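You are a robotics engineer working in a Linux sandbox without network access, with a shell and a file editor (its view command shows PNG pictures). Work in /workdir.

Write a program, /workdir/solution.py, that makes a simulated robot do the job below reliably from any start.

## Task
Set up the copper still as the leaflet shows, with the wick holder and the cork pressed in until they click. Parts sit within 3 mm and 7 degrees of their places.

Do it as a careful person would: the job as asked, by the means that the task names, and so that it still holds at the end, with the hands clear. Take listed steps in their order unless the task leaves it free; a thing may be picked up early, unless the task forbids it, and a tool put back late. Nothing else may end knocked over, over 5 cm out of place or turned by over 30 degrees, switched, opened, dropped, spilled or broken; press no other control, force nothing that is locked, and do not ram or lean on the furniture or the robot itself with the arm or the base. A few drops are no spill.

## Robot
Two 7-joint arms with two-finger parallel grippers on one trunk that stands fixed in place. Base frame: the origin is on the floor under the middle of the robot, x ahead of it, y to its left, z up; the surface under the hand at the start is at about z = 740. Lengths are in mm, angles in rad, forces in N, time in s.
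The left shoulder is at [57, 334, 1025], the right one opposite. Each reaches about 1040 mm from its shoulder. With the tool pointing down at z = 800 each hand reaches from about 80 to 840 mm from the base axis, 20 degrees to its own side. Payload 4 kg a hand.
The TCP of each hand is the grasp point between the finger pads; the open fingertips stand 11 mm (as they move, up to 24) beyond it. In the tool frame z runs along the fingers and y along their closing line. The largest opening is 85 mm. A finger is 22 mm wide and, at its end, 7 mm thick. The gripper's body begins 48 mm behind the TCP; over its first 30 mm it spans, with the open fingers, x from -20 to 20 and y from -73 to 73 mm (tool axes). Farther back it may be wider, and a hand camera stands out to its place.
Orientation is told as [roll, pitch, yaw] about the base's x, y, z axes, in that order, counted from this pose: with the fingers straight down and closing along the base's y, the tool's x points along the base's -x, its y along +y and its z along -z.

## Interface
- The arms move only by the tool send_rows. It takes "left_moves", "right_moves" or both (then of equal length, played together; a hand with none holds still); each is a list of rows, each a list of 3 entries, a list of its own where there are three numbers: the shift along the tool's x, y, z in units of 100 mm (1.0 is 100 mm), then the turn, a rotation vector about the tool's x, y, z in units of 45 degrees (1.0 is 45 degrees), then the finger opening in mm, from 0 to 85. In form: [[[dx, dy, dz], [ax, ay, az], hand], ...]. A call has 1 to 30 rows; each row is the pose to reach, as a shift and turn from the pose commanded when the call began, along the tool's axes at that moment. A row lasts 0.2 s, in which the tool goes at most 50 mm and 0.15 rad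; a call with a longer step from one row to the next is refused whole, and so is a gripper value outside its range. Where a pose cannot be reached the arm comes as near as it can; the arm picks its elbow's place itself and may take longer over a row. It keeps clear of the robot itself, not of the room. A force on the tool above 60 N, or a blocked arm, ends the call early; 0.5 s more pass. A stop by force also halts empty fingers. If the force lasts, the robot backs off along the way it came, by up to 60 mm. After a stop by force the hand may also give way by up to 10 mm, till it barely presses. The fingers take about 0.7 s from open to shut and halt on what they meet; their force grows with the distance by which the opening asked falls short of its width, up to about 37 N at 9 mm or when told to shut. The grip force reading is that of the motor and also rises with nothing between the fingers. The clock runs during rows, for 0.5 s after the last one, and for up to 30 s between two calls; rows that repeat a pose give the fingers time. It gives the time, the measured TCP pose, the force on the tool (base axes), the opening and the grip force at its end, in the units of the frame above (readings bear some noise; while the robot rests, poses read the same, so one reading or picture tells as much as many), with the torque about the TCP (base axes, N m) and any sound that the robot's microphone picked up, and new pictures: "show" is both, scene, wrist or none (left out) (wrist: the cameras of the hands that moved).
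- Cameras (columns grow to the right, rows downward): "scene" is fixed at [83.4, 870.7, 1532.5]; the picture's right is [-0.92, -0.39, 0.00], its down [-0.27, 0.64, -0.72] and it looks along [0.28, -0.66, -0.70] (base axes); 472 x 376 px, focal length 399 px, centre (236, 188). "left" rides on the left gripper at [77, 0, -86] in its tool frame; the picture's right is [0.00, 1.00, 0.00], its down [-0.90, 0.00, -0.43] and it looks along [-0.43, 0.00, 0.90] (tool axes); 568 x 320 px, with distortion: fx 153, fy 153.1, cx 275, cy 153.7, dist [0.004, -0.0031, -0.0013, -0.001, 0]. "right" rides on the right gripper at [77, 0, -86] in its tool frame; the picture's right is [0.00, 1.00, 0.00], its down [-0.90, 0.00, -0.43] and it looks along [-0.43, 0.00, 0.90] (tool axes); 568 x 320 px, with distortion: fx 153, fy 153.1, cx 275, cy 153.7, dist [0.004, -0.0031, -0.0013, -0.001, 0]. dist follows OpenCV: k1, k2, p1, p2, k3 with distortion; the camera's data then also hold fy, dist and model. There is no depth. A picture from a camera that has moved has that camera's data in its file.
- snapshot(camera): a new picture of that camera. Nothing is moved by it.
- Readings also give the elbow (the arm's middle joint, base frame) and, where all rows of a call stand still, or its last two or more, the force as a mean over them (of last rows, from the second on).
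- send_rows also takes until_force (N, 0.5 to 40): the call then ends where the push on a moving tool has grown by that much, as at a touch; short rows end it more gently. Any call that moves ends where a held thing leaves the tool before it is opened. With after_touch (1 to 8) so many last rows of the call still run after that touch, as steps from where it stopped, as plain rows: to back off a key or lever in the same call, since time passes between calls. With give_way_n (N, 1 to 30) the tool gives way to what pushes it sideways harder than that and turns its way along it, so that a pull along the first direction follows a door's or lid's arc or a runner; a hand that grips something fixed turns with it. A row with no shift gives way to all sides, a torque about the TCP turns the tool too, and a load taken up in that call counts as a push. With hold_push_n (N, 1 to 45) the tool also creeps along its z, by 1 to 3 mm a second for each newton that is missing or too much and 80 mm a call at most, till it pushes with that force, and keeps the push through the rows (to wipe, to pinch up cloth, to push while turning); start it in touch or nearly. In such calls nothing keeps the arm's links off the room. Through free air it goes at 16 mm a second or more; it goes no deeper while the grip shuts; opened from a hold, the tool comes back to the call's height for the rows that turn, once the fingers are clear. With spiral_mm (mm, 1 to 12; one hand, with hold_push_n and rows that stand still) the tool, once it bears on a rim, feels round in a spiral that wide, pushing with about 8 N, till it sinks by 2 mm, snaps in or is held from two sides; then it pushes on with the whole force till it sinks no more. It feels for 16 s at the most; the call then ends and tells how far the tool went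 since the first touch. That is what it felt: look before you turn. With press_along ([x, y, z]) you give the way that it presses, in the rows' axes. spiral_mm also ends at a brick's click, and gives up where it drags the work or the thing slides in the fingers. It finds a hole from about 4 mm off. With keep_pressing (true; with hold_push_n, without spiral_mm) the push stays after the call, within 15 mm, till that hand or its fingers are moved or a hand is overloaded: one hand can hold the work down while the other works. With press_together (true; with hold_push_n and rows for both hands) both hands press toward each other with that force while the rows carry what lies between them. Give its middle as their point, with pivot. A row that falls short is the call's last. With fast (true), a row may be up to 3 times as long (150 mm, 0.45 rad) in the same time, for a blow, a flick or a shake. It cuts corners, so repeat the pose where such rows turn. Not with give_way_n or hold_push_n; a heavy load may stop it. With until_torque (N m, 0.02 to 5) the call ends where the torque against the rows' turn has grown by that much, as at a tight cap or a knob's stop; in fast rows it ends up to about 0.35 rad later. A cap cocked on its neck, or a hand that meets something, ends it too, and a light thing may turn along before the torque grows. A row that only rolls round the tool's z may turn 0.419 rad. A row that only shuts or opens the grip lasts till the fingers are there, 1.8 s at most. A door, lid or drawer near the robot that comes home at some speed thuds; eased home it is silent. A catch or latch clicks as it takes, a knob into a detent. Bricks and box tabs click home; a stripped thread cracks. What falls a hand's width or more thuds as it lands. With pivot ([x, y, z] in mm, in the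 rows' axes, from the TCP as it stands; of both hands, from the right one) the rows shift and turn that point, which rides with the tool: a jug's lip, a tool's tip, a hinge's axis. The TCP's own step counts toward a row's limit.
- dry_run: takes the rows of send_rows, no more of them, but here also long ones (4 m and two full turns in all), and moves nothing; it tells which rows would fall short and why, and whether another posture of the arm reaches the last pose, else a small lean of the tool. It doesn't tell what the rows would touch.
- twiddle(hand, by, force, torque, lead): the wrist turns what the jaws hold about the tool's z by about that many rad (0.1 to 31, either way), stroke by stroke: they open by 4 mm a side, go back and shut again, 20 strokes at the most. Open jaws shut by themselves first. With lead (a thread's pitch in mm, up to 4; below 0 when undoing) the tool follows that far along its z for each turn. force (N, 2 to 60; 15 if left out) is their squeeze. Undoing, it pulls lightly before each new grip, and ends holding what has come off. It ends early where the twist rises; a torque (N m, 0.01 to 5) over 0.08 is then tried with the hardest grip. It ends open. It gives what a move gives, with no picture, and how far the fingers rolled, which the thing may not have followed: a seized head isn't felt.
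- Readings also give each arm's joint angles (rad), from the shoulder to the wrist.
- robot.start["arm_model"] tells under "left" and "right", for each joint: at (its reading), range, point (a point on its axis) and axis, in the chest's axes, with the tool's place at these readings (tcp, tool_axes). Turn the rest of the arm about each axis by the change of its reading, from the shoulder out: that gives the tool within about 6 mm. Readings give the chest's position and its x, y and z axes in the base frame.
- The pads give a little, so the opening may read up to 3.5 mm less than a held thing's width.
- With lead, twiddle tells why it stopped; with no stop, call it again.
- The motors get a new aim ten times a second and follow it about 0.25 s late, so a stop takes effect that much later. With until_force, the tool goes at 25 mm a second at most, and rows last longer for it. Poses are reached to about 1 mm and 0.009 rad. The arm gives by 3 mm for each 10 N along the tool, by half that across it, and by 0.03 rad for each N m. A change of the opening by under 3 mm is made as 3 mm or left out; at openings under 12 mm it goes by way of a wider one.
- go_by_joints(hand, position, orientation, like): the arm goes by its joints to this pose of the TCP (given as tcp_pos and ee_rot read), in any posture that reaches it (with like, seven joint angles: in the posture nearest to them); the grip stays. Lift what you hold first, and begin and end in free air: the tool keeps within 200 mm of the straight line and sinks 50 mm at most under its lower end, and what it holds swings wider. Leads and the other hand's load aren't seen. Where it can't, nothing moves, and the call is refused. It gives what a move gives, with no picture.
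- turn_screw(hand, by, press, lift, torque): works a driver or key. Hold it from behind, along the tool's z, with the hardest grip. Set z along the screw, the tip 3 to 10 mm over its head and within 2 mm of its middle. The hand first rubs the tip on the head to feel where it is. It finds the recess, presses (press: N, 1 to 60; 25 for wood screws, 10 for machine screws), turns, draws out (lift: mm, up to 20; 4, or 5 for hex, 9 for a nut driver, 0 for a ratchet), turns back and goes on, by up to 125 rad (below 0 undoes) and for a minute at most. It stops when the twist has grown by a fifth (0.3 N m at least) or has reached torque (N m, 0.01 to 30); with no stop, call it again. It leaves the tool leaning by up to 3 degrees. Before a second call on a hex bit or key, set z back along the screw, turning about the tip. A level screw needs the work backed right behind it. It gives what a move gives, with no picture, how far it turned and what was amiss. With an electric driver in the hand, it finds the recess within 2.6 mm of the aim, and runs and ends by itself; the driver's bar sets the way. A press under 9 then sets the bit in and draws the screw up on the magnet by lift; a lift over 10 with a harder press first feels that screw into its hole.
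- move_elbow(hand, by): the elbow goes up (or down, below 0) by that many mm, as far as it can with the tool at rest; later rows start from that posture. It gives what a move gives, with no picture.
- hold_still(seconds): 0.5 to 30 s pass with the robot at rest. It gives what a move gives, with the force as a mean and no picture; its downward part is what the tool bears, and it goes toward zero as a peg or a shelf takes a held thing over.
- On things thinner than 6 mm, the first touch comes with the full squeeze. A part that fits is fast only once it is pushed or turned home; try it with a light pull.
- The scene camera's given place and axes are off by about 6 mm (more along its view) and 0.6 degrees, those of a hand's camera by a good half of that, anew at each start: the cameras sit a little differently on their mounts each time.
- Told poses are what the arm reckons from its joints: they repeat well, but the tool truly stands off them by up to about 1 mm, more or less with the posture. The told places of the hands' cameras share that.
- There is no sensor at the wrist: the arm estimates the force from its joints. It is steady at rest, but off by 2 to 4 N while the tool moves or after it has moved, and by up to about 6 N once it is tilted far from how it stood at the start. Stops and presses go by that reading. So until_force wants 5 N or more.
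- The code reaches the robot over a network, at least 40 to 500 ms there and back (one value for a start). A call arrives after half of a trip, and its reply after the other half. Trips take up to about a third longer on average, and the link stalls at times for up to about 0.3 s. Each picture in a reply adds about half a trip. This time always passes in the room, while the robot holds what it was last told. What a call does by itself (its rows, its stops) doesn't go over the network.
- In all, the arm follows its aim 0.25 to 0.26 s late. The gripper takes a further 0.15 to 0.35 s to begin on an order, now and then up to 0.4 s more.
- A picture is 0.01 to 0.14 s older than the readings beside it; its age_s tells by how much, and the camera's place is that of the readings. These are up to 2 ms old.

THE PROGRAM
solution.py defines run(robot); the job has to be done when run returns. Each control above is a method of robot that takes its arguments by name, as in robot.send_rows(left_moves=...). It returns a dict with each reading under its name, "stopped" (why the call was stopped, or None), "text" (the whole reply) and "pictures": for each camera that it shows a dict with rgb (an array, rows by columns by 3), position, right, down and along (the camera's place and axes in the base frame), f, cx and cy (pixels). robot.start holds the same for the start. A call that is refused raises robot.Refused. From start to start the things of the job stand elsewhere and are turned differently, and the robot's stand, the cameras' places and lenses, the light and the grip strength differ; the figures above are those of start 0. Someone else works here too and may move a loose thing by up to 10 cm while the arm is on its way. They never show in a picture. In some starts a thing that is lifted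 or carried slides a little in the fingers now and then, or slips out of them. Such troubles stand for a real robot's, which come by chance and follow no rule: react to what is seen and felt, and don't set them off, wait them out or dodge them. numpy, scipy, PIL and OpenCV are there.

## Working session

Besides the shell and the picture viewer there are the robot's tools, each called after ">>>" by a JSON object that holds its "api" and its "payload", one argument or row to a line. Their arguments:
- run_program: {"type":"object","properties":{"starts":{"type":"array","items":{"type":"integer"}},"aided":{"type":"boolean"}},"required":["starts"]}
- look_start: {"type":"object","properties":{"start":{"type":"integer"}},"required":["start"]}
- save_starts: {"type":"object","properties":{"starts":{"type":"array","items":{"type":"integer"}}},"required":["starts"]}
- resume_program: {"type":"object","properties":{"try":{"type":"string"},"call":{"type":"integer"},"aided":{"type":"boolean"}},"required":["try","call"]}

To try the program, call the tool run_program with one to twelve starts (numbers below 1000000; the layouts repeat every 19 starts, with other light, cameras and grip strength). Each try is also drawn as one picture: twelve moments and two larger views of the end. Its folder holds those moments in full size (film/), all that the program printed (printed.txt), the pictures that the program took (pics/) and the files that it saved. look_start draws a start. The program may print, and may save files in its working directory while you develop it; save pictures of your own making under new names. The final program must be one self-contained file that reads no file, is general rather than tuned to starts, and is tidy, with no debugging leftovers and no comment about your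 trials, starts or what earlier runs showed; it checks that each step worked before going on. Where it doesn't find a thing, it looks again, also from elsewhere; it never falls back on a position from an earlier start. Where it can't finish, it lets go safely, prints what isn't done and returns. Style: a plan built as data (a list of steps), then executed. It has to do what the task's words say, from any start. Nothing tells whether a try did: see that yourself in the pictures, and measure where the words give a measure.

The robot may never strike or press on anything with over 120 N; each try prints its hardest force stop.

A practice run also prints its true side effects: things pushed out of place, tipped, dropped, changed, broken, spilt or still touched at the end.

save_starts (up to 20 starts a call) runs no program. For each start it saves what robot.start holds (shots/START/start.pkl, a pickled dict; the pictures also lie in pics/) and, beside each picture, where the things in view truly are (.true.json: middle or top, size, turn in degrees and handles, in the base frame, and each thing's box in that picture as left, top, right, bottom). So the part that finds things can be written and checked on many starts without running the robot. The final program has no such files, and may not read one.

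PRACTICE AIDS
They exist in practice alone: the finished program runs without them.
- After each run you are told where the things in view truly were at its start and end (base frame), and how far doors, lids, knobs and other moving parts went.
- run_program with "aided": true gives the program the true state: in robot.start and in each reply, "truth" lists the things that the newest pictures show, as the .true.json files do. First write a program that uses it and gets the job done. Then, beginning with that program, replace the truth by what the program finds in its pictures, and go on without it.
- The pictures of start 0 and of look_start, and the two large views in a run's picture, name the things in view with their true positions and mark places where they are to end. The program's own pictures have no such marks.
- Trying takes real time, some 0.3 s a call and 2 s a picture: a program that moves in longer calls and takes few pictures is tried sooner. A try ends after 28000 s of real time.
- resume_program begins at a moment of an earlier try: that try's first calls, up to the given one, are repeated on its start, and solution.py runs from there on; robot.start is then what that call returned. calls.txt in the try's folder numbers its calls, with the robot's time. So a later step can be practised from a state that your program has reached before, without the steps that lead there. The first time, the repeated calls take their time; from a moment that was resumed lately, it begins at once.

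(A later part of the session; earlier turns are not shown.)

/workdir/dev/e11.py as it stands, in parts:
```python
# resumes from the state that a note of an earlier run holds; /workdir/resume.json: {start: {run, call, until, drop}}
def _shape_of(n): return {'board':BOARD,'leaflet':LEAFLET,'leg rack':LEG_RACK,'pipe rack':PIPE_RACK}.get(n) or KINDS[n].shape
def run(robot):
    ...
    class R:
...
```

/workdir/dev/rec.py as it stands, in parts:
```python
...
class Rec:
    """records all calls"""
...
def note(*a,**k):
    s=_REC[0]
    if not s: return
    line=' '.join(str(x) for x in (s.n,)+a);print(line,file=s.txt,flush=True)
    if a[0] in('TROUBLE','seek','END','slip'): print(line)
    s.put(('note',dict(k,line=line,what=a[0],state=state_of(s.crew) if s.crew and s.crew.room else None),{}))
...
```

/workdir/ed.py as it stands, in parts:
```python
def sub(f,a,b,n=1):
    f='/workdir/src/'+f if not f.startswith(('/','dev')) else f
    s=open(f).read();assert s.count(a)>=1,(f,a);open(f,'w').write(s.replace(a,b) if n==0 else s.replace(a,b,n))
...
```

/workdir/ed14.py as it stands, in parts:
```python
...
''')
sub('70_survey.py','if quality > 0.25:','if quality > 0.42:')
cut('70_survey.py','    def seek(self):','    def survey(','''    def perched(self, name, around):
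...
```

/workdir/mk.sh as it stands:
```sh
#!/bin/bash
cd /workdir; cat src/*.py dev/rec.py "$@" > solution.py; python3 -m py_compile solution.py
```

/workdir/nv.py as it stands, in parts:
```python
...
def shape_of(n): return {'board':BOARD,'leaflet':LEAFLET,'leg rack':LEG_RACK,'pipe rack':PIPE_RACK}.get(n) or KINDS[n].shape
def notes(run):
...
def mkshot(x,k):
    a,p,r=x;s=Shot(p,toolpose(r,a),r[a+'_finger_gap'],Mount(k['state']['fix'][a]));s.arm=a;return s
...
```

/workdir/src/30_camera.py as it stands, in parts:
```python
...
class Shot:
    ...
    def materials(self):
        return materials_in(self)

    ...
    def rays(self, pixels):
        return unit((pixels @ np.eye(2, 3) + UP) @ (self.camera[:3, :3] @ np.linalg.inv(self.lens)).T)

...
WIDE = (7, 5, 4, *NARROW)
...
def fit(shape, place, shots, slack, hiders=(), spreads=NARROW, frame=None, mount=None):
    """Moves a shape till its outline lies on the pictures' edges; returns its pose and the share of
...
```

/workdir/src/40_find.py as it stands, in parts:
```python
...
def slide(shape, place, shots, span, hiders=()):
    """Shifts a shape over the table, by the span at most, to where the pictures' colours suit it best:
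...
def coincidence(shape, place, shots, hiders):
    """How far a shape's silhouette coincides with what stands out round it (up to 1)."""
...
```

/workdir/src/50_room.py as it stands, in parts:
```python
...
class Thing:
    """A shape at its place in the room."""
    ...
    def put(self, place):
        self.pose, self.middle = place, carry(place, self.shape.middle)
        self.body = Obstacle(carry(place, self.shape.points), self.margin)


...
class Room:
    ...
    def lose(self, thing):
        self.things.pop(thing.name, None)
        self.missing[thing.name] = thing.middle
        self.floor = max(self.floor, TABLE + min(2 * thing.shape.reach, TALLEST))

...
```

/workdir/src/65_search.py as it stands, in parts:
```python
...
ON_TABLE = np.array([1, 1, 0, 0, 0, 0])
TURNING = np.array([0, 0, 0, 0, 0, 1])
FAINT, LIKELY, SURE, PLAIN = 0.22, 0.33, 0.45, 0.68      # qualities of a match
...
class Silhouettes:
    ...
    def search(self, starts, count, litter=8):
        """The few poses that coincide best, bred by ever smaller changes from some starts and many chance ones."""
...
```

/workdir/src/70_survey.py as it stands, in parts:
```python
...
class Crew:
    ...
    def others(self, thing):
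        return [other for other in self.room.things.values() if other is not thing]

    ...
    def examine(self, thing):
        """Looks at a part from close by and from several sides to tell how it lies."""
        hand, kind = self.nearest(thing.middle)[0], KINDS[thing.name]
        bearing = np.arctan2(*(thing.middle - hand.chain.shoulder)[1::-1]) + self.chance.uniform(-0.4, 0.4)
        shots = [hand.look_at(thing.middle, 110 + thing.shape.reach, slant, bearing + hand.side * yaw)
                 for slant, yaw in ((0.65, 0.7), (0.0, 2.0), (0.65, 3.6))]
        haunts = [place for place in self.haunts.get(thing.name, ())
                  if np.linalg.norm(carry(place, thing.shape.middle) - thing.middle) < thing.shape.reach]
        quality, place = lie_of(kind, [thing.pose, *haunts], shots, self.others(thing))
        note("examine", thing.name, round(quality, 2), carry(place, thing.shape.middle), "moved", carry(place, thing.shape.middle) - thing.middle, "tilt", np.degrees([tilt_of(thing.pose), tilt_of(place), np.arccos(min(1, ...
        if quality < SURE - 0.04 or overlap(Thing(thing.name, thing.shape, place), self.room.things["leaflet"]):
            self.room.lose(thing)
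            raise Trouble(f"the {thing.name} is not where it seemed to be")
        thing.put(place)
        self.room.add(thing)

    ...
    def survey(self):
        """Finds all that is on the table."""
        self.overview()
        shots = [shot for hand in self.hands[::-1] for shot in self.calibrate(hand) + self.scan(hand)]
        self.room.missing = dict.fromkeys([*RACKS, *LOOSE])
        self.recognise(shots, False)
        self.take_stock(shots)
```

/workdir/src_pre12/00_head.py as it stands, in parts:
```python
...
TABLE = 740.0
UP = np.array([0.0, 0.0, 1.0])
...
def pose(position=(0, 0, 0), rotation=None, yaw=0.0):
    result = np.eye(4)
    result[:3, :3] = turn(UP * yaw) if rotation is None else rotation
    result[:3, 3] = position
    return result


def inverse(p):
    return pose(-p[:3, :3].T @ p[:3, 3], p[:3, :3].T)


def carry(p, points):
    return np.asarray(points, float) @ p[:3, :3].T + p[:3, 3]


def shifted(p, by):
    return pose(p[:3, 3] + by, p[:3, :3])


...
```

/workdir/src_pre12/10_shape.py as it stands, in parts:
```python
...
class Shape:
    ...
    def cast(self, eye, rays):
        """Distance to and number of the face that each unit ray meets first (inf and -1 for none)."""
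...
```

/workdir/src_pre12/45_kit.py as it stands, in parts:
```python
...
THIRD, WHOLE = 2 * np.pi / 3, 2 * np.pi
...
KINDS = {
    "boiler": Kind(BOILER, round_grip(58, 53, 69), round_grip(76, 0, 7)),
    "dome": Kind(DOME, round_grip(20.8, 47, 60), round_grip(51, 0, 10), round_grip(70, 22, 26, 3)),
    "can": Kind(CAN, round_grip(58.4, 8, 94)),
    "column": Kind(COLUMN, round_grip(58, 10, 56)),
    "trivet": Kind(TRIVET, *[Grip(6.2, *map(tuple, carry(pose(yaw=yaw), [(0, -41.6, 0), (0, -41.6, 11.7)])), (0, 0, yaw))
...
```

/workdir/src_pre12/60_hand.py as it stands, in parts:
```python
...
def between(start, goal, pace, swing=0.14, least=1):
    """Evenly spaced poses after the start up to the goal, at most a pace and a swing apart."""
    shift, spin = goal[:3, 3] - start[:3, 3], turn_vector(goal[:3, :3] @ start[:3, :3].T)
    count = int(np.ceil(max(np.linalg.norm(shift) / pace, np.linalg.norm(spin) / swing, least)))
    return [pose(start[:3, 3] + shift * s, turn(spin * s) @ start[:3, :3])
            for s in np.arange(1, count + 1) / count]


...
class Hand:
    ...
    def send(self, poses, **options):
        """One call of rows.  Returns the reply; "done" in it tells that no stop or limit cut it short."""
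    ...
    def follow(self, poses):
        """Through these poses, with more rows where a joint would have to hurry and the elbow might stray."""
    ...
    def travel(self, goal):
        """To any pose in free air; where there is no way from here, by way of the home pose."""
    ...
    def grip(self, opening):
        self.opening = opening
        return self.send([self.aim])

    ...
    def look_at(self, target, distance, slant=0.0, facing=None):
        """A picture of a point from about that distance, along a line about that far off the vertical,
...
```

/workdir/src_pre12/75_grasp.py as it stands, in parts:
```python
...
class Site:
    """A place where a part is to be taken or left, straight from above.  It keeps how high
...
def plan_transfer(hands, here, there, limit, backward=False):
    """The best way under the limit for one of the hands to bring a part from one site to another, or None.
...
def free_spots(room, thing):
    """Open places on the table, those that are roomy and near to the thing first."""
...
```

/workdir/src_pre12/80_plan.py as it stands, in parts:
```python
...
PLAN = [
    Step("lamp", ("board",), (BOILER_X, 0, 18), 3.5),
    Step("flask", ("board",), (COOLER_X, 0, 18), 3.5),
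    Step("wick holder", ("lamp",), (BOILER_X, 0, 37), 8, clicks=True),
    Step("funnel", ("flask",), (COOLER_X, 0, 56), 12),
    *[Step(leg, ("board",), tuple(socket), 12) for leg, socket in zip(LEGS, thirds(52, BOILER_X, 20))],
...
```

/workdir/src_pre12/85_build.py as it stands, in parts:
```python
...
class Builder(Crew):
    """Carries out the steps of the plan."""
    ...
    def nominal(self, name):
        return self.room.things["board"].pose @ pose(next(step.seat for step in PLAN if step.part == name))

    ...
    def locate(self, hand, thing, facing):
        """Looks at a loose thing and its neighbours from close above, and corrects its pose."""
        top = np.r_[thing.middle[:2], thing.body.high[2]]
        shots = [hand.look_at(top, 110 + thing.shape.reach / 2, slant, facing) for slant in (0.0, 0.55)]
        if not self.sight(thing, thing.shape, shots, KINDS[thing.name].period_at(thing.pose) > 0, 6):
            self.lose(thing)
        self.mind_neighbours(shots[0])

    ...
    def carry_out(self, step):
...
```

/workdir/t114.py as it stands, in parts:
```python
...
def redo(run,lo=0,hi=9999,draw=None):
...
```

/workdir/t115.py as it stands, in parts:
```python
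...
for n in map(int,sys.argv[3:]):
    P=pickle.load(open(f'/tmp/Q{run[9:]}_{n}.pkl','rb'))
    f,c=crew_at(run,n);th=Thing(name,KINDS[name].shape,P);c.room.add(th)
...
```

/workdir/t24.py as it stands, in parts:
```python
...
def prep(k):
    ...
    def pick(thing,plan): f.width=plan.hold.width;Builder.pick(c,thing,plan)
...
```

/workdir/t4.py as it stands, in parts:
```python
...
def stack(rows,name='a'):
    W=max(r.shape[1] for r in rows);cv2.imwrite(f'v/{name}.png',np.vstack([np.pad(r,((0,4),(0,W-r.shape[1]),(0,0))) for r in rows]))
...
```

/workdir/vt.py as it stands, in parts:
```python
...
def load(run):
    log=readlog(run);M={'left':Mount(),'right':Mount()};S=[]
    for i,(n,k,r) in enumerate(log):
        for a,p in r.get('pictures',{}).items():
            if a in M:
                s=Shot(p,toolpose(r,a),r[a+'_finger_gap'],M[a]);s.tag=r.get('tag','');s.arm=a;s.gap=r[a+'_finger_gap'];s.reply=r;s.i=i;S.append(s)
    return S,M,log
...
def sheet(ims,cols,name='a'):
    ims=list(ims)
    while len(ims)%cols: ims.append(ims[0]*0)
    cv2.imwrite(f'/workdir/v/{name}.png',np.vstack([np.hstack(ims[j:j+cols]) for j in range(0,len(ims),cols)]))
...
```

```bash
cat /tmp/bash_jobs.1000/51d8cee4da76/stdout
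```

```text
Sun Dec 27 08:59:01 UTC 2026
383 o3.txt
017 205 308 trivet 0.62 -> 0.62 [691. 366. 746.] d [-0. 15.  0.] tilt [0. 0. 0.] 6s
017 207 336 trivet 0.64 -> 0.64 [662. 370. 746.] d [ 6. 13.  0.] tilt [0. 0. 0.] 5s
018 300 1024 pipe 0.37 -> 0.42 [ 399. -520.  746.] d [-0.  0. -0.] tilt [92. 92.  0.] 5s
018 301 584 coil 0.5 -> 0.65 [ 514. -350.  758.] d [-1. -1. -7.] tilt [101.  91.  10.] 4s
018 302 303 trivet 0.36 -> 0.47 [563.  86. 764.] d [  1. -14.  18.] tilt [ 0. 20. 20.] 4s
018 302 354 trivet 0.34 -> 0.46 [564.  86. 763.] d [  0. -14.  17.] tilt [ 0. 20. 20.] 3s
018 302 406 trivet 0.33 -> 0.46 [564.  86. 763.] d [ -1. -13.  18.] tilt [ 0. 20. 20.] 4s
018 302 509 trivet 0.33 -> 0.45 [563.  86. 764.] d [ -2. -13.  18.] tilt [ 0. 21. 21.] 3s
018 304 111 lamp 0.49 -> 0.52 [533. 281. 765.] d [ 3. -5.  8.] tilt [134.  47. 179.] 5s
018 305 280 flask 0.02 -> 0.42 [736. 201. 749.] d [ 53.  35. -16.] tilt [180.  91.  89.] 3s
019 309 395 funnel 0.5 -> 0.71 [ 531. -165.  760.] d [13.  9. 10.] tilt [ 32. 103. 135.] 5s
019 309 402 funnel 0.56 -> 0.7 [ 531. -165.  760.] d [13. 10. 10.] tilt [ 32. 102. 134.] 5s
019 309 515 funnel 0.37 -> 0.42 [791. 199. 752.] d [ 2. -5.  1.] tilt [62. 68. 29.] 5s
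019 310 378 trivet 0.59 -> 0.59 [657. 474. 746.] d [-6. 13.  0.] tilt [0. 0. 0.] 6s
019 312 395 tripod 0.5 -> 0.49 [634.   7. 804.] d [ 9. -7.  0.] tilt [0. 0. 0.] 7s
019 312 705 pipe 0.32 -> 0.47 [ 726. -151.  763.] d [  3.  -6. -17.] tilt [90. 39. 51.] 6s
019 312 712 pipe 0.38 -> 0.48 [ 726. -150.  765.] d [  3.  -6. -16.] tilt [90. 41. 49.] 6s
019 312 761 pipe 0.36 -> 0.46 [ 725. -149.  766.] d [  2.  -4. -15.] tilt [90. 46. 44.] 5s
019 312 814 pipe 0.36 -> 0.47 [ 725. -150.  764.] d [  3.  -6. -17.] tilt [90. 44. 46.] 6s
019 312 867 pipe 0.34 -> 0.47 [ 725. -149.  764.] d [  3.  -3. -16.] tilt [90. 43. 47.] 6s
019 312 874 pipe 0.35 -> 0.46 [ 726. -150.  764.] d [  1.  -7. -16.] tilt [90. 41. 49.] 6s
019 312 925 pipe 0.41 -> 0.45 [ 725. -149.  764.] d [  3.  -3. -17.] tilt [90. 46. 44.] 6s
019 312 932 pipe 0.35 -> 0.46 [ 725. -149.  764.] d [  1.  -6. -16.] tilt [90. 44. 46.] 6s
019 313 648 pipe 0.37 -> 0.4 [ 602. -152.  759.] d [-2. -1.  9.] tilt [ 90. 100.  10.] 7s
019 313 655 pipe 0.35 -> 0.41 [ 603. -153.  759.] d [-5. -1.  9.] tilt [ 90. 102.  12.] 6s
019 313 828 pipe 0.38 -> 0.4 [ 602. -153.  760.] d [-5. -2. 10.] tilt [ 90. 100.  11.] 7s
019 315 302 second leg 0.45 -> 0.37 [422.  93. 792.] d [0. 0. 0.] tilt [0. 0. 0.] 4s
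019 315 625 pipe 0.47 -> 0.38 [589.  78. 768.] d [-0.  0.  0.] tilt [90. 90.  0.] 6s
019 315 633 pipe 0.46 -> 0.41 [588.  79. 768.] d [0. 0. 0.] tilt [90. 90.  0.] 6s
021 389 435 sieve 0.45 -> 0.53 [576.  77. 886.] d [-18.   9.   3.] tilt [61. 50. 81.] 5s
021 389 442 sieve 0.47 -> 0.59 [577.  78. 885.] d [-16.   9.   4.] tilt [ 95.  48. 143.] 6s
021 389 448 sieve 0.43 -> 0.55 [577.  78. 885.] d [-7.  5.  4.] tilt [95. 48. 49.] 6s
021 389 471 sieve 0.53 -> 0.56 [578.  77. 888.] d [-14.   5.  -4.] tilt [ 76.  60. 136.] 6s
021 389 478 sieve 0.49 -> 0.67 [579.  77. 884.] d [-14.   6.  -8.] tilt [ 76.  43. 111.] 6s
021 389 684 sieve 0.54 -> 0.56 [577.  77. 891.] d [-15.   6.   6.] tilt [ 89.  48. 137.] 5s
021 389 691 sieve 0.46 -> 0.61 [578.  78. 884.] d [-14.   7.  -1.] tilt [ 89.  39. 125.] 5s
021 389 701 sieve 0.49 -> 0.62 [579.  78. 884.] d [-14.   7.  -1.] tilt [ 89.  41. 125.] 5s
021 389 711 sieve 0.45 -> 0.6 [578.  76. 884.] d [-15.   8.  -2.] tilt [ 89.  36. 120.] 6s
021 389 742 sieve 0.4 -> 0.62 [575.  82. 885.] d [  0. -13. -18.] tilt [28. 24. 16.] 6s
021 389 792 sieve 0.35 -> 0.58 [574.  76. 880.] d [0. 0. 0.] tilt [0. 0. 0.] 6s
021 389 868 sieve 0.39 -> 0.59 [574.  80. 880.] d [ 10. -16.   3.] tilt [142.   0. 142.] 5s
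021 389 920 sieve 0.38 -> 0.62 [578.  77. 880.] d [0. 0. 0.] tilt [0. 0. 0.] 5s
021 389 986 sieve 0.36 -> 0.59 [576.  75. 880.] d [0. 0. 0.] tilt [0. 0. 0.] 6s
```

```bash
cd /workdir && export OMP_NUM_THREADS=1 OPENBLAS_NUM_THREADS=1; cat > t118.py <<'E'
from t114 import *
ims=[]
for a in sys.argv[1:]:
    r,n=a.split(':');redo(r.replace('_','_start'),int(n),int(n),ims)
sheet(ims,6)
E
python3 t118.py 018_304:111 018_305:280 019_309:515 019_315:302 019_315:625 019_313:655 019_312:712 018_302:303
```

```text
018 304 111 lamp 0.49 -> 0.52 [533. 281. 765.] d [ 3. -5.  8.] tilt [134.  47. 179.] 7s
018 305 280 flask 0.02 -> 0.42 [736. 201. 749.] d [ 53.  35. -16.] tilt [180.  91.  89.] 4s
019 309 515 funnel 0.37 -> 0.42 [791. 199. 752.] d [ 2. -5.  1.] tilt [62. 68. 29.] 5s
019 315 302 second leg 0.45 -> 0.37 [422.  93. 792.] d [0. 0. 0.] tilt [0. 0. 0.] 4s
019 315 625 pipe 0.47 -> 0.38 [589.  78. 768.] d [-0.  0.  0.] tilt [90. 90.  0.] 6s
019 313 655 pipe 0.35 -> 0.41 [ 603. -153.  759.] d [-5. -1.  9.] tilt [ 90. 102.  12.] 7s
019 312 712 pipe 0.38 -> 0.48 [ 726. -150.  765.] d [  3.  -6. -16.] tilt [90. 41. 49.] 7s
018 302 303 trivet 0.36 -> 0.47 [563.  86. 764.] d [  1. -14.  18.] tilt [ 0. 20. 20.] 6s
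```

View /workdir/v/a.png

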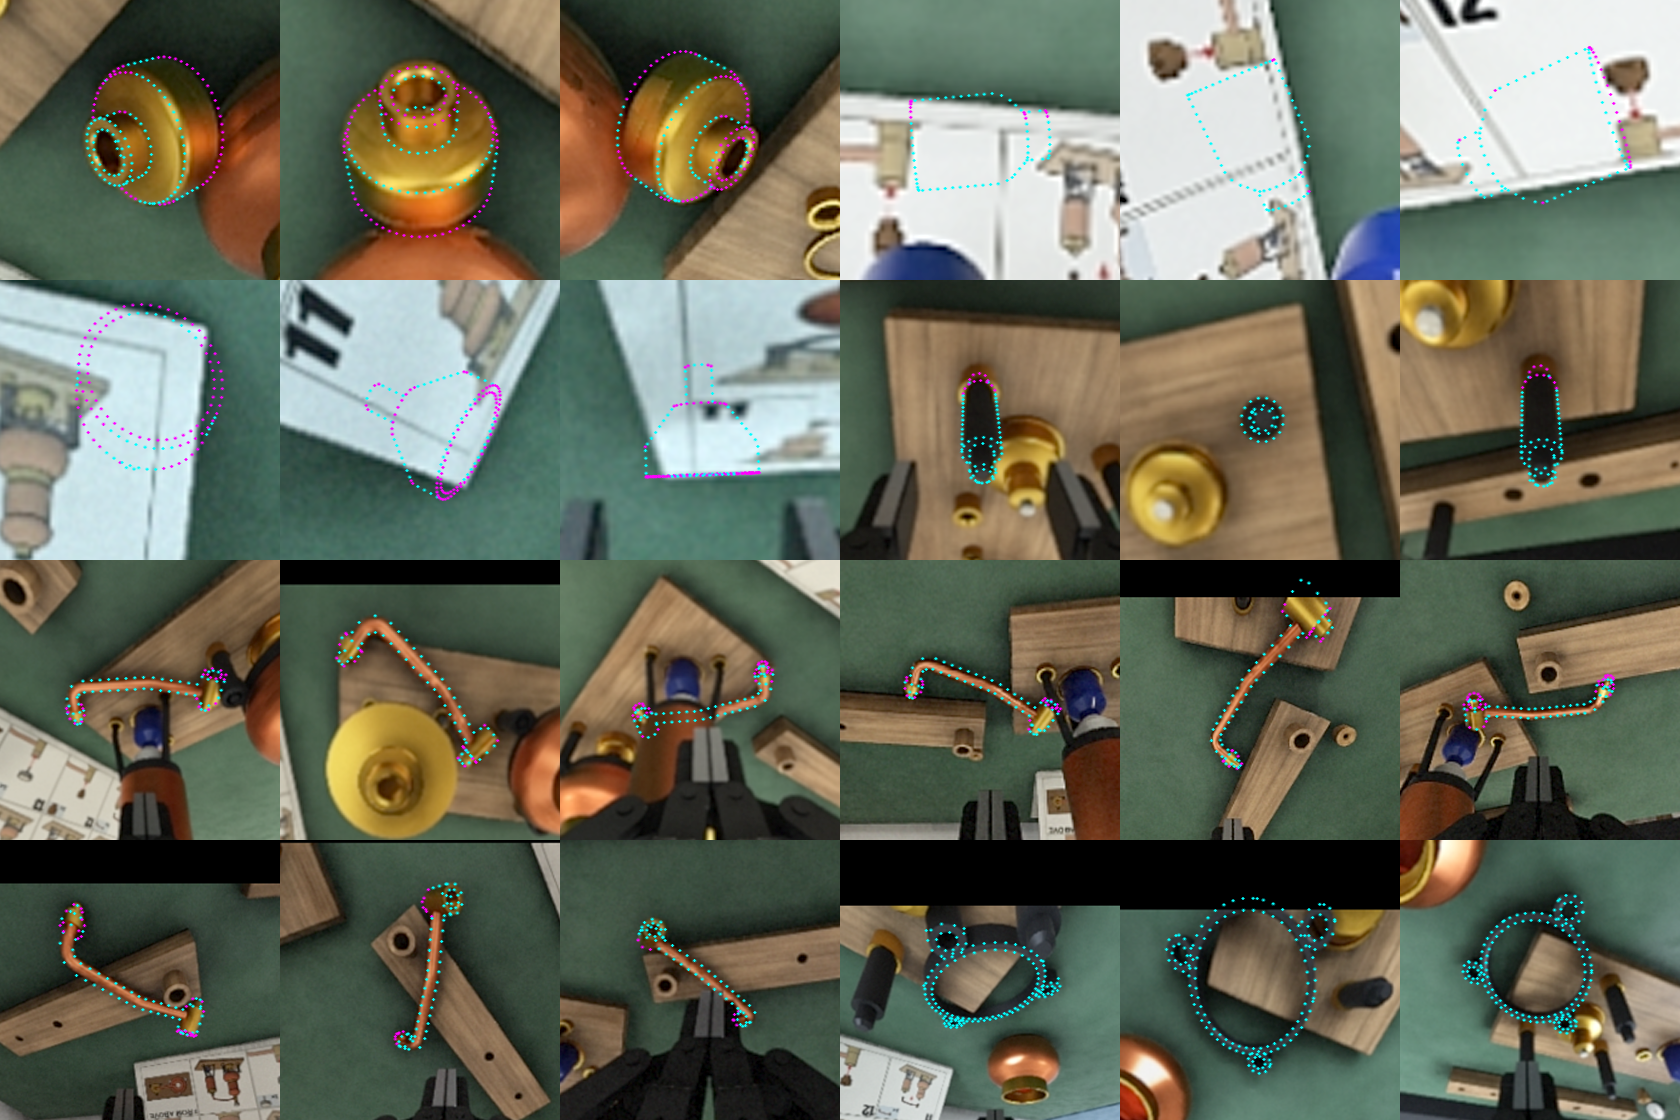

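```bash
cd /workdir && export OMP_NUM_THREADS=1 OPENBLAS_NUM_THREADS=1; cat > t119.py <<'E'
from nv import *
for a in sys.argv[1:]:
    r,n0=a.split(':');run=r.replace('_','_start');N,log=notes(run)
    n,k,pics=[x for x in N if x[0]==int(n0) and x[1]['what']=='examine'][0]
    name,_=k['show'][0];st=k['state'];sh=KINDS[name].shape;Q=pickle.load(open(f'/tmp/Q{run[9:]}_{n}.pkl','rb'))
    known=[Thing(m,shape_of(m),p,8*(m=='leaflet')) for m,p in st['things'].items() if m!=name and m not in('left','right')]
    S=[mkshot(x,k) for x in pics]
    print(a,name,'support %.2f slide %.2f coinc %.2f'%(fit(sh,Q,S,np.zeros(6),known,(1,))[1],slide(sh,Q,S,0,known)[0],coincidence(sh,Q,S,known)),[round(slide(sh,Q,[s],0,known)[0],2) for s in S],[round(coincidence(sh,Q,[s],known),2) for s in S])
    s=S[0];d,fc=None,None
    uv=np.stack(np.meshgrid(np.arange(568),np.arange(320)),-1).reshape(-1,2)[::2];rays=s.rays(uv);d,fc=sh.cast(carry(inverse(Q),s.eye),rays@Q[:3,:3]);m=fc>=0
    print('    inside',(s.materials[uv[m,1],uv[m,0]].mean(0)/255).round(2))
E
python3 t119.py 018_304:111 018_305:280 019_309:515 019_315:302 019_315:625 019_313:655 019_312:712 018_302:303; grep -n -A8 "^PIPE\|^LEG " src/20_models.py | head -30
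```

```text
018_304:111 lamp support 0.62 slide 0.21 coinc 0.72 [np.float64(0.24), np.float64(0.22), np.float64(0.15)] [np.float64(0.71), np.float64(0.71), np.float64(0.74)]
    inside [0.   0.   0.31 0.42 0.   0.   0.   0.   0.   0.31]
018_305:280 flask support 0.59 slide 0.17 coinc 0.49 [np.float64(0.14), np.float64(0.14), np.float64(0.14)] [np.float64(0.57), np.float64(0.44), np.float64(0.36)]
    inside [0.02 0.   0.02 0.02 0.02 0.82 0.46 0.01 0.01 0.02]
019_309:515 funnel support 0.45 slide 0.32 coinc 0.50 [np.float64(0.34), np.float64(0.25), np.float64(0.28)] [np.float64(0.57), np.float64(0.48), np.float64(0.41)]
    inside [0.05 0.02 0.03 0.04 0.02 0.68 0.45 0.01 0.01 0.03]
019_315:302 second leg support 0.55 slide 0.20 coinc 0.37 [np.float64(0.16), np.float64(0.34), np.float64(0.09)] [np.float64(0.26), np.float64(0.52), np.float64(0.41)]
    inside [0.   0.02 0.38 0.09 0.15 0.   0.   0.01 0.   0.63]
019_315:625 pipe support 0.53 slide 0.32 coinc 0.31 [np.float64(0.35), np.float64(0.22), np.float64(0.17)] [np.float64(0.34), np.float64(0.35), np.float64(0.23)]
    inside [0.   0.   0.69 0.19 0.   0.   0.   0.   0.   0.15]
019_313:655 pipe support 0.55 slide 0.30 coinc 0.38 [np.float64(0.24), np.float64(0.33), np.float64(0.22)] [np.float64(0.32), np.float64(0.43), np.float64(0.36)]
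    inside [0.   0.02 0.57 0.23 0.01 0.   0.   0.   0.   0.24]
019_312:712 pipe support 0.53 slide 0.41 coinc 0.50 [np.float64(0.33), np.float64(0.39), np.float64(0.33)] [np.float64(0.45), np.float64(0.55), np.float64(0.49)]
    inside [0.   0.01 0.64 0.23 0.   0.   0.   0.   0.   0.11]
018_302:303 trivet support 0.54 slide 0.28 coinc 0.59 [np.float64(0.36), np.float64(0.23), np.float64(0.17)] [np.float64(0.69), np.float64(0.56), np.float64(0.49)]
    inside [0.01 0.01 0.27 0.02 0.4  0.01 0.   0.01 0.01 0.47]
38:PIPE_RACK = Shape(Block((-89.3, -26, 0), (155, 26, 30.5), WOOD), drilled(127, 4.5, 30.5),
39-                  Lathe([(10, 30.5, WOOD), (10, 54, WOOD)], (-67, 0, 0), exact=False))
40-LEAFLET = Shape(Block((0, -210, -220), (302, 210, 0), HOLE))
41-LEAFLET_FOOT = Shape(Block((0, -210, -1), (110, 210, 0), STEEL))
42-LEAFLET_REST = pose((0, 0, 10), turn([0, -1.04, 0]))
43-
44-LAMP = turned((0, 0, BRASS), (22, 0, BRASS), (22, 13, BRASS), (20.5, 16, BRASS), (10.2, 19, BRASS),
45-              (10.2, 27, BRASS), (7, 27, HOLE), (7, 18, HOLE), (0, 18, HOLE))
46-FLASK = turned((0, 0, BLUE), (17, 0, BLUE), (17, 32, BLUE), (15, 36, BLUE), (9, 42, BLUE), (9, 50, BLUE),
--
52:LEG = turned((0, 0, IRON), (4.5, 0, IRON), (4.5, 12, IRON), (7.4, 12, IRON), (7.4, 52, IRON), (4.5, 52, IRON),
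53-             (4.5, 62.8, IRON), (3.3, 64, IRON), (0, 64, IRON))
54-TRIVET = Shape(collar(44.7, 40, 0, 11.7, IRON), *[collar(9.5, 5.4, 0, 11.7, IRON, at) for at in thirds(52)])
55-TRIPOD = Shape(
56-    Lathe([(20.2, 81, IRON), (28.2, 81, IRON), (28.2, 92, IRON), (20.2, 92, IRON), (20.2, 81, IRON)]),
57-    *[rod(a, b, 3.8, IRON) for foot, knee, hip in zip(thirds(38), thirds(38, z=20), thirds(27, z=83))
58-      for a, b in ((foot, knee), (knee, hip))])
59-BOILER = turned((0, 0, COPPER), (38, 0, COPPER), (38, 7, COPPER), (43.5, 7, COPPER), (46.6, 15, COPPER),
60-                (48.5, 23, COPPER), (49, 31, COPPER), (45.2, 39, COPPER), (39.3, 46, COPPER), (29, 53, BRASS),
--
77:PIPE_RUN = [(-58, 0, 41.5), (-7.3, 0, 48.8), (57.5, 0, 43.4), (67, 0, 35.2), (67, 0, 18)]
78:PIPE_HEAD = Shape(
79-    Lathe([(0, 22, BRASS), (5.5, 22, BRASS), (5.5, 32, BRASS), (10.2, 32, BRASS), (10.2, 58, BRASS),
80-           (6.3, 58, HOLE), (6.3, 49, HOLE), (0, 49, HOLE)], (-67, 0, 0)))
81:PIPE = Shape(
82-    *PIPE_HEAD.lathes,
83-    *[rod(a, b, 5, COPPER) for a, b in zip(PIPE_RUN, PIPE_RUN[1:])],
84-    Lathe([(0, 0, BRASS), (4.2, 0, BRASS), (4.2, 9, BRASS), (8.5, 9, BRASS), (8.5, 18, BRASS), (0, 18, BRASS)], (67, 0, 0)))
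85-CORK = turned((0, 0, WOOD), (5.2, 0, WOOD), (6.2, 1, WOOD), (6.2, 9, WOOD), (9.4, 9, WOOD), (9.4, 22, WOOD),
86-              (3.8, 22, WOOD), (2.5, 20.5, HOLE), (0, 20.5, HOLE))
```

```bash
cd /workdir && python3 - <<'E'
import re,collections
G=collections.OrderedDict()
for l in open('/workdir/o3.txt'):
    m=re.search(r'(\d+) (\d+) (\d+) (\D+) ([\d.-]+) -> ([\d.-]+) \[(.*?)\]',l)
    b=float(m[6]);p=tuple(round(float(x)/30)*30 for x in m[7].split()[:2])
    if 0.27<=b<0.5: G.setdefault((m[2],m[4],p),[]).append(b)
for k,v in sorted(G.items(),key=lambda x:max(x[1])): print(*k,min(v),max(v),len(v),end=' | ')
E
```

```text
306 funnel (300, -390) 0.27 0.27 1 | 309 thermometer (300, -540) 0.27 0.27 1 | 389 sieve (300, -330) 0.27 0.27 1 | 309 funnel (300, -570) 0.28 0.28 1 | 309 funnel (870, 180) 0.28 0.28 1 | 389 sieve (330, -480) 0.28 0.28 1 | 305 flask (330, 330) 0.29 0.29 1 | 308 thermometer (240, -450) 0.29 0.29 1 | 309 funnel (300, -540) 0.29 0.29 1 | 306 funnel (300, -510) 0.29 0.3 2 | 306 funnel (300, -540) 0.3 0.3 1 | 389 sieve (300, -540) 0.3 0.3 1 | 389 sieve (300, -510) 0.3 0.34 3 | 389 sieve (270, -540) 0.34 0.34 1 | 315 second leg (420, 90) 0.37 0.37 1 | 309 thermometer (780, 210) 0.38 0.38 2 | 309 funnel (780, 150) 0.38 0.38 1 | 309 funnel (810, 180) 0.4 0.4 1 | 309 funnel (780, 180) 0.4 0.4 1 | 313 pipe (600, -150) 0.39 0.41 5 | 315 pipe (600, 90) 0.38 0.41 2 | 200 cork (660, -30) 0.42 0.42 1 | 300 pipe (390, -510) 0.38 0.42 8 | 305 flask (750, 210) 0.42 0.42 1 | 309 funnel (780, 210) 0.37 0.42 3 | 300 pipe (420, -360) 0.43 0.43 1 | 300 pipe (420, -330) 0.46 0.46 1 | 203 wick holder (810, 0) 0.47 0.47 1 | 300 pipe (390, -330) 0.42 0.47 2 | 302 trivet (570, 90) 0.45 0.47 4 | 312 pipe (720, -150) 0.45 0.48 8 | 207 coil (660, -270) 0.49 0.49 2 | 300 pipe (690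, -210) 0.47 0.49 2 | 308 pipe (480, 0) 0.49 0.49 3 | 312 tripod (630, 0) 0.49 0.49 1 | 
```

```bash
cd /workdir && python3 - <<'E'
from ed import *
sub('70_survey.py','quality < SURE - 0.04','quality < LIKELY + 0.03')
E
./mk.sh dev/e11.py
```

```text
(no output)
```

>>> {"api": "resume_program", "payload": {
  "try": "021_start394",
  "call": 364
}}

```text
start 394: the program ran to its end; ended at 956 s after 87 calls; force stops 0; side effects: none; picture: runs/022_start394/film.png
truly, at the start (base frame, mm): still board middle [589.0, -30.0, 756.0], turned 93.0 degrees; spirit lamp middle [355.0, 173.0, 753.0], turned -121.0 degrees; iron leg middle [346.0, 64.0, 786.0], turned -98.0 degrees; iron leg middle [340.0, 17.0, 786.0], turned -98.0 degrees; iron leg middle [334.0, -30.0, 786.0], turned -98.0 degrees; trivet ring middle [613.0, 396.0, 746.0], turned -47.0 degrees; copper boiler middle [568.0, 224.0, 774.0], turned -18.0 degrees; sieve plate middle [339.0, 322.0, 748.0], turned -69.0 degrees; copper column middle [442.0, 218.0, 768.0], turned 14.0 degrees; lavender basket middle [482.0, 494.0, 763.0], turned 105.0 degrees; onion dome middle [443.0, 63.0, 770.0], turned -28.0 degrees; blue flask middle [487.0, -479.0, 765.0], turned 156.0 degrees; small funnel middle [367.0, -372.0, 756.0], turned -176.0 degrees; cooler tripod middle [444.0, -225.0, 786.0], turned -141.0 degrees; cooler can middle [672.0, -337.0, 787.0], turned -157.0 degrees; cooling coil middle [376.0, -505.0, 761.0], turned 98.0 degrees
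truly, at the end (base frame, mm): still board middle [589.0, -30.0, 756.0], turned 93.0 degrees; iron leg middle [541.0, -95.0, 792.0], turned -118.0 degrees; iron leg middle [616.0, -45.0, 792.0], turned -78.0 degrees; trivet ring middle [596.0, -84.0, 818.0], turned -26.0 degrees; copper boiler middle [593.0, -91.0, 850.0], turned -51.0 degrees; sieve plate middle [339.0, 322.0, 748.0], turned -69.0 degrees; copper column middle [442.0, 218.0, 768.0], turned 14.0 degrees; lavender basket middle [482.0, 494.0, 763.0], turned 105.0 degrees; onion dome middle [443.0, 63.0, 770.0], turned -28.0 degrees; blue flask middle [585.0, 42.0, 783.0], turned -145.0 degrees; small funnel middle [584.0, 42.0, 812.0], turned -116.0 degrees; cooler tripod middle [589.0, 35.0, 804.0], turned -147.0 degrees; cooler can middle [584.0, 42.0, 889.0], turned -52.0 degrees; cooling coil middle [376.0, -505.0, 761.0], turned 98.0 degrees; cooler lid middle [444.0, -383.0, 750.0], turned 31.0 degrees; swan neck pipe middle [565.0, -349.0, 790.0], turned -82.0 degrees
resumed at 723.1 [600.6, -32.4, 997.2] [650.1, 477.0, 1444.1] logged 723.1 [600.6, -32.3, 997.0] [650.2, 477.1, 1444.1]
12 seek can 0.26 [ 544.2 -127.8  787.0] 180.0
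21 seek can 0.23 [ 549.0 -261.2  787.0] 180.0
28 seek perched can [590.6 -92.8 932.0]
55 slip 0.01 [ 8.9 -0.0 -4.6] 0.0
84 END recovered
87 END fitted 11 cpu 43 t 955.4
```

>>> {"api": "resume_program", "payload": {
  "try": "021_start389",
  "call": 416
}}

```text
start 389: the program ran to its end; ended at 1080 s after 75 calls; force stops 0; side effects: none; picture: runs/023_start389/film.png
truly, at the start (base frame, mm): still board middle [580.0, 16.0, 756.0], turned -86.0 degrees; spirit lamp middle [331.0, 101.0, 753.0], turned -126.0 degrees; iron leg middle [399.0, 161.0, 786.0], turned -90.0 degrees; iron leg middle [399.0, 114.0, 786.0], turned -90.0 degrees; iron leg middle [399.0, 67.0, 786.0], turned -90.0 degrees; trivet ring middle [683.0, 452.0, 746.0], turned -57.0 degrees; copper boiler middle [618.0, 254.0, 774.0], turned 96.0 degrees; sieve plate middle [333.0, 179.0, 748.0], turned -17.0 degrees; copper column middle [368.0, 373.0, 768.0], turned 84.0 degrees; lavender basket middle [535.0, 425.0, 763.0], turned -168.0 degrees; onion dome middle [394.0, 278.0, 770.0], turned -2.0 degrees; blue flask middle [502.0, -329.0, 765.0], turned -112.0 degrees; small funnel middle [322.0, -5.0, 756.0], turned 47.0 degrees; cooler tripod middle [352.0, -309.0, 786.0], turned 25.0 degrees; cooler can middle [365.0, -494.0, 787.0], turned -92.0 degrees; cooling coil middle [484.0, -217.0, 761.0], turned 75.0 degrees
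truly, at the end (base frame, mm): still board middle [580.0, 16.0, 756.0], turned -86.0 degrees; iron leg middle [628.0, 82.0, 792.0], turned 9.0 degrees; trivet ring middle [585.0, 79.0, 818.0], turned -86.0 degrees; copper boiler middle [577.0, 80.0, 850.0], turned 76.0 degrees; sieve plate middle [577.0, 80.0, 879.0], turned 114.0 degrees; copper column middle [368.0, 373.0, 768.0], turned 84.0 degrees; lavender basket middle [535.0, 425.0, 763.0], turned -168.0 degrees; onion dome middle [467.0, 232.0, 770.0], turned -2.0 degrees; blue flask middle [586.0, -55.0, 783.0], turned -111.0 degrees; cooler tripod middle [581.0, -49.0, 804.0], turned 34.0 degrees; cooler can middle [585.0, -56.0, 889.0], turned 159.0 degrees; cooling coil middle [484.0, -217.0, 761.0], turned 75.0 degrees; cooler lid middle [628.0, -490.0, 750.0], turned 13.0 degrees; swan neck pipe middle [635.0, -237.0, 790.0], turned -97.0 degrees; thermometer middle [457.0, 137.0, 756.0], turned 158.0 degrees; bored cork middle [699.0, -163.0, 750.0], turned -8.0 degrees
resumed at 881.6 [576.1, 79.4, 939.0] [650.5, 476.1, 1444.7] logged 881.6 [576.1, 79.5, 938.8] [650.6, 476.3, 1444.5]
13 seek sieve 0.35 [586.4  71.6 879.5] 0.0
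72 END recovered
75 END fitted 12 cpu 30 t 1080.1
```

```bash
cd /workdir; ls -lt --time-style=full-iso runs | head -4
```

```text
total 424
drwxr-xr-x 4 agent agent 4096 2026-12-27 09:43:21.301283617 +0000 023_start389
drwxr-xr-x 4 agent agent 4096 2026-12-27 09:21:09.889227460 +0000 022_start394
drwxr-xr-x 4 agent agent 4096 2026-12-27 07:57:49.557016554 +0000 021_start389
```

```bash
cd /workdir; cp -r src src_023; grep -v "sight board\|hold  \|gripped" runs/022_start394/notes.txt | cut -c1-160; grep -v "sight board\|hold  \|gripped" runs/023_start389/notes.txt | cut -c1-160
```

```text
0 STEP can
12 leaflet 0.68 [-1.4 -4.8] 0.0
12 seek can 0.26 [ 544.2 -127.8  787.0] 180.0
21 leaning 0.22 0.3
21 examine can 0.3 [563.3 -83.0 796.0] moved [19.0 44.8  9.0] tilt [180.0 151.0  29.0]
21 seek can 0.23 [ 549.0 -261.2  787.0] 180.0
28 leaning 0.07 0.07
28 examine can 0.07 [ 541.8 -285.1  769.3] moved [ -7.2 -23.9 -17.7] tilt [180.0  90.0  90.0]
28 seek perched can [590.6 -92.8 932.0]
35 leaning 0.46 0.66
35 examine can 0.66 [573.3 -87.2 914.1] moved [-17.3   5.7 -17.9] tilt [ 0.0 63.0 63.0]
42 leaning 0.62 0.63
42 examine can 0.62 [572.8 -87.2 914.1] moved [-0.4 -0.1  0.0] tilt [63.0 63.0  0.0]
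49 sight can 0.64 [1.0 2.5 0.0] 0.9
49 plan relay0 left [0.7 1.3 0.2] tilts [35.0 29.0] w 58.4 73.4 73.4
51 hover 0.72 [0.1 0.3 0.0]
53 grip [-0.3  0.6  0.6] [-0.1  0.3  0.1] gap -0.9 [-0.4 -0.1  2.4]
55 slip 0.01 [ 8.9 -0.0 -4.6] 0.0
55 hold slid gap -0.9
57 aside [-0.0 -0.3  0.0] [0.0 0.0 0.0]
59 insert err [ 0.1 -0.2] left -3.1 [0.0 0.7 4.1] [ 8.0 12.0 15.0] False
63 sight tripod 0.69 [ 0.4 -0.4  0.0] 0.0
63 parent tripod [ 0.3 -0.7]
67 sight can 0.63 [5.5 7.6 0.0] 0.0
67 plan  left [0.8 0.0 0.0] tilts [0.0 0.0] w 58.4 73.4 73.4
69 hover 0.68 [0.0 0.2 0.0]
71 grip [-0.4  0.2  0.4] [-0.4  0.1  0.0] gap 0.1 [1.9 0.0 1.7]
75 aside [0.0 0.2 0.0] [0.0 0.0 0.0]
77 insert err [ 0.1 -0.3] left -0.0 [ 1.0  0.0 -0.8] [ 2.0  6.0 12.0] True
78 centre [-0.3  0.7] [ 1.5 -0.8  0.0]
84 inspect 0.63 moved [-0.7 -0.3 -0.2] off [-2.1 -0.1 -0.2] tilt 1.7
84 END recovered
87 END fitted 11 cpu 43 t 955.4
0 STEP sieve
13 leaflet 0.68 [-2.9  2.4] 0.0
13 seek sieve 0.35 [586.4  71.6 879.5] 0.0
22 leaning 0.41 0.61
22 examine sieve 0.61 [578.4  77.8 883.9] moved [-7.9  6.1  4.4] tilt [ 0.0 55.0 55.0]
28 leaning 0.55 0.61
28 examine sieve 0.61 [577.3  77.1 886.1] moved [-1.1 -0.6  2.2] tilt [55.0 45.0 11.0]
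36 sight sieve 0.59 [-1.6  2.6  0.0] -7.1
36 plan relay0 right [1.7 1.6 0.0] tilts [30.0 14.0] w 12 22 27
38 hover 0.65 [ 0.8 -0.2  0.5]
40 grip [-0.3 -0.2  0.7] [-0.2 -0.0  0.4] gap -0.1 [ 1.6 -0.9  1.6]
44 aside [-0.0 -1.1  0.0] [0.0 0.0 0.0]
46 insert err [ 0.5 -0.4] left 1.0 [ 1.9 -0.8  1.1] [-3.0 24.0 -5.0] True
51 sight boiler 0.6 [0.3 0.4 0.0] 0.0
51 parent boiler [1.1 1.4]
55 sight sieve 0.67 [-0.3  0.6  0.0] 0.0
55 plan  right [1.3 0.4 0.7] tilts [0.0 0.0] w 12 27 22
57 hover 0.73 [0.2 0.1 0.0]
59 grip [0.0 0.4 0.3] [ 0.8 -0.1  0.1] gap -0.1 [ 2.2 -0.1  0.0]
63 aside [-0.0 -0.6  0.0] [0.0 0.0 0.0]
65 insert err [-0.4 -0.8] left 0.3 [ 1.5 -2.4  0.4] [10.0 36.0 -2.0] True
66 centre [-1.1 -1.4] [ 2.7 -1.0  0.0]
72 inspect 0.63 moved [ 0.2  1.9 -1.0] off [ 0.0  1.9 -1.0] tilt 1.1
72 END recovered
75 END fitted 12 cpu 30 t 1080.1
```

```bash
cd /workdir && cat > dev/e12.py <<'E'


# the pipe alone: dropped, then put back into its rack
def run(robot):
    import traceback
    global ATTEMPTS
    ATTEMPTS=6
    t0=_time.process_time();rec=Rec(robot);c=Builder(rec);rec.crew=c
    try:
        c.survey();room=c.room;step=next(s for s in PLAN if s.part=='pipe');PLAN[:]=[step]
        c.nominal=lambda name: room.things['pipe rack'].pose@pose((0,0,21))
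        def measure(hand,step,facing):
            rack=room.things['pipe rack'];shots=[hand.look_at(carry(rack.pose,(x,0,40)),150,0.0,facing) for x in (-50,60)]
            rack.put(fit(rack.shape,rack.pose,shots,3*ON_TABLE+.03*TURNING,c.others(rack),WIDE)[0]);return c.nominal('pipe')
        c.measure=measure;c.sight_board=lambda *a:None;c.take_stock=lambda *a:None
        for cycle in range(3):
            mode=(2,0,1)[cycle] if _K%3 else (1,0,2)[cycle]
            note('END','cycle',cycle,'mode',mode)
            thing=room.things['pipe'];here=Site(room,thing,thing.pose);hand=plan_transfer(c.hands,here,here,15).hand
            c.locate(hand,thing,None);here=Site(room,thing,thing.pose);plan=plan_transfer([hand],here,here,20)
            c.fitted.clear();c.pick(thing,plan)
            if mode==1: hand.follow(list(filter(hand.chain.in_reach,between(hand.aim,shifted(hand.aim,UP*_rng.uniform(30,150)),30))))
            if mode==2:
                spot=free_spots(room,thing)[0];goal=shifted(hand.aim,np.r_[spot-thing.middle[:2],_rng.uniform(60,110)])
                with contextlib.suppress(Trouble): hand.travel(goal)
            a=_rng.uniform(0,WHOLE);kick=np.array([np.cos(a),np.sin(a),0])*(2,6,6)[mode]
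            hand.load=None;hand.opening=25;hand.send([shifted(hand.aim,kick*i+UP*i) for i in (1,2,3,4)]);hand.send([shifted(hand.aim,UP*25)]);hand.grip(0)
            note('TROUBLE','injected drop pipe from',round(thing.body.low[2]-TABLE));room.lose(thing)
            c.carry_out(step);note('END','recovered',rec.last['t'])
    except Exception as e: note('END',repr(e),'' if isinstance(e,Trouble) else traceback.format_exc())
    note('END','cpu',round(_time.process_time()-t0),'t',rec.last['t'])
E
export OMP_NUM_THREADS=1 OPENBLAS_NUM_THREADS=1; cat > t120.py <<'E'
from t24 import *
for k in range(19):
    f,c=prep(k);R=c.room;th=R.things['pipe'];o=np.vstack([t.body.points[::3,:2] for n,t in R.things.items() if not n.startswith('pipe')])
    sp=free_spots(R,th)[0]
    print(k,th.middle[:2].round(),'gap',round(cKDTree(o).query(R.things['pipe rack'].body.points[::3,:2])[0].min()),'spot',sp.round(),round(cKDTree(o).query(sp)[0]),end=' | ')
E
python3 t120.py | grep -v LEEWAY; ./mk.sh dev/e12.py
```

```text
0 [ 581. -160.] gap 54 spot [ 731. -201.] 126 | 1 [ 555. -236.] gap 32 spot [ 698. -422.] 128 | 2 [ 635. -246.] gap 27 spot [ 771. -303.] 112 | 3 [ 634. -196.] gap 9 spot [ 432. -374.] 102 | 4 [ 586. -196.] gap 10 spot [ 729. -343.] 134 | 5 [ 650. -329.] gap 4 spot [ 802. -326.] 113 | 6 [ 611. -228.] gap 29 spot [ 702. -372.] 125 | 7 [ 586. -248.] gap 23 spot [634. 401.] 107 | 8 [ 744. -183.] gap 36 spot [ 904. -299.] 128 | 9 [ 636. -237.] gap 20 spot [ 777. -297.] 147 | 10 [ 767. -370.] gap 60 spot [ 929. -418.] 117 | 11 [ 580. -112.] gap 59 spot [ 804. -320.] 115 | 12 [ 588. -282.] gap 36 spot [ 729. -372.] 119 | 13 [ 772. -149.] gap 14 spot [ 904. -314.] 127 | 14 [ 565. -350.] gap 25 spot [ 729. -476.] 120 | 15 [ 718. -337.] gap 34 spot [ 556. -395.] 118 | 16 [ 683. -197.]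 gap 11 spot [ 837. -368.] 102 | 17 [ 585. -297.] gap 9 spot [ 723. -426.] 114 | 18 [ 607. -323.] gap 15 spot [ 479. -295.] 105 | 
```

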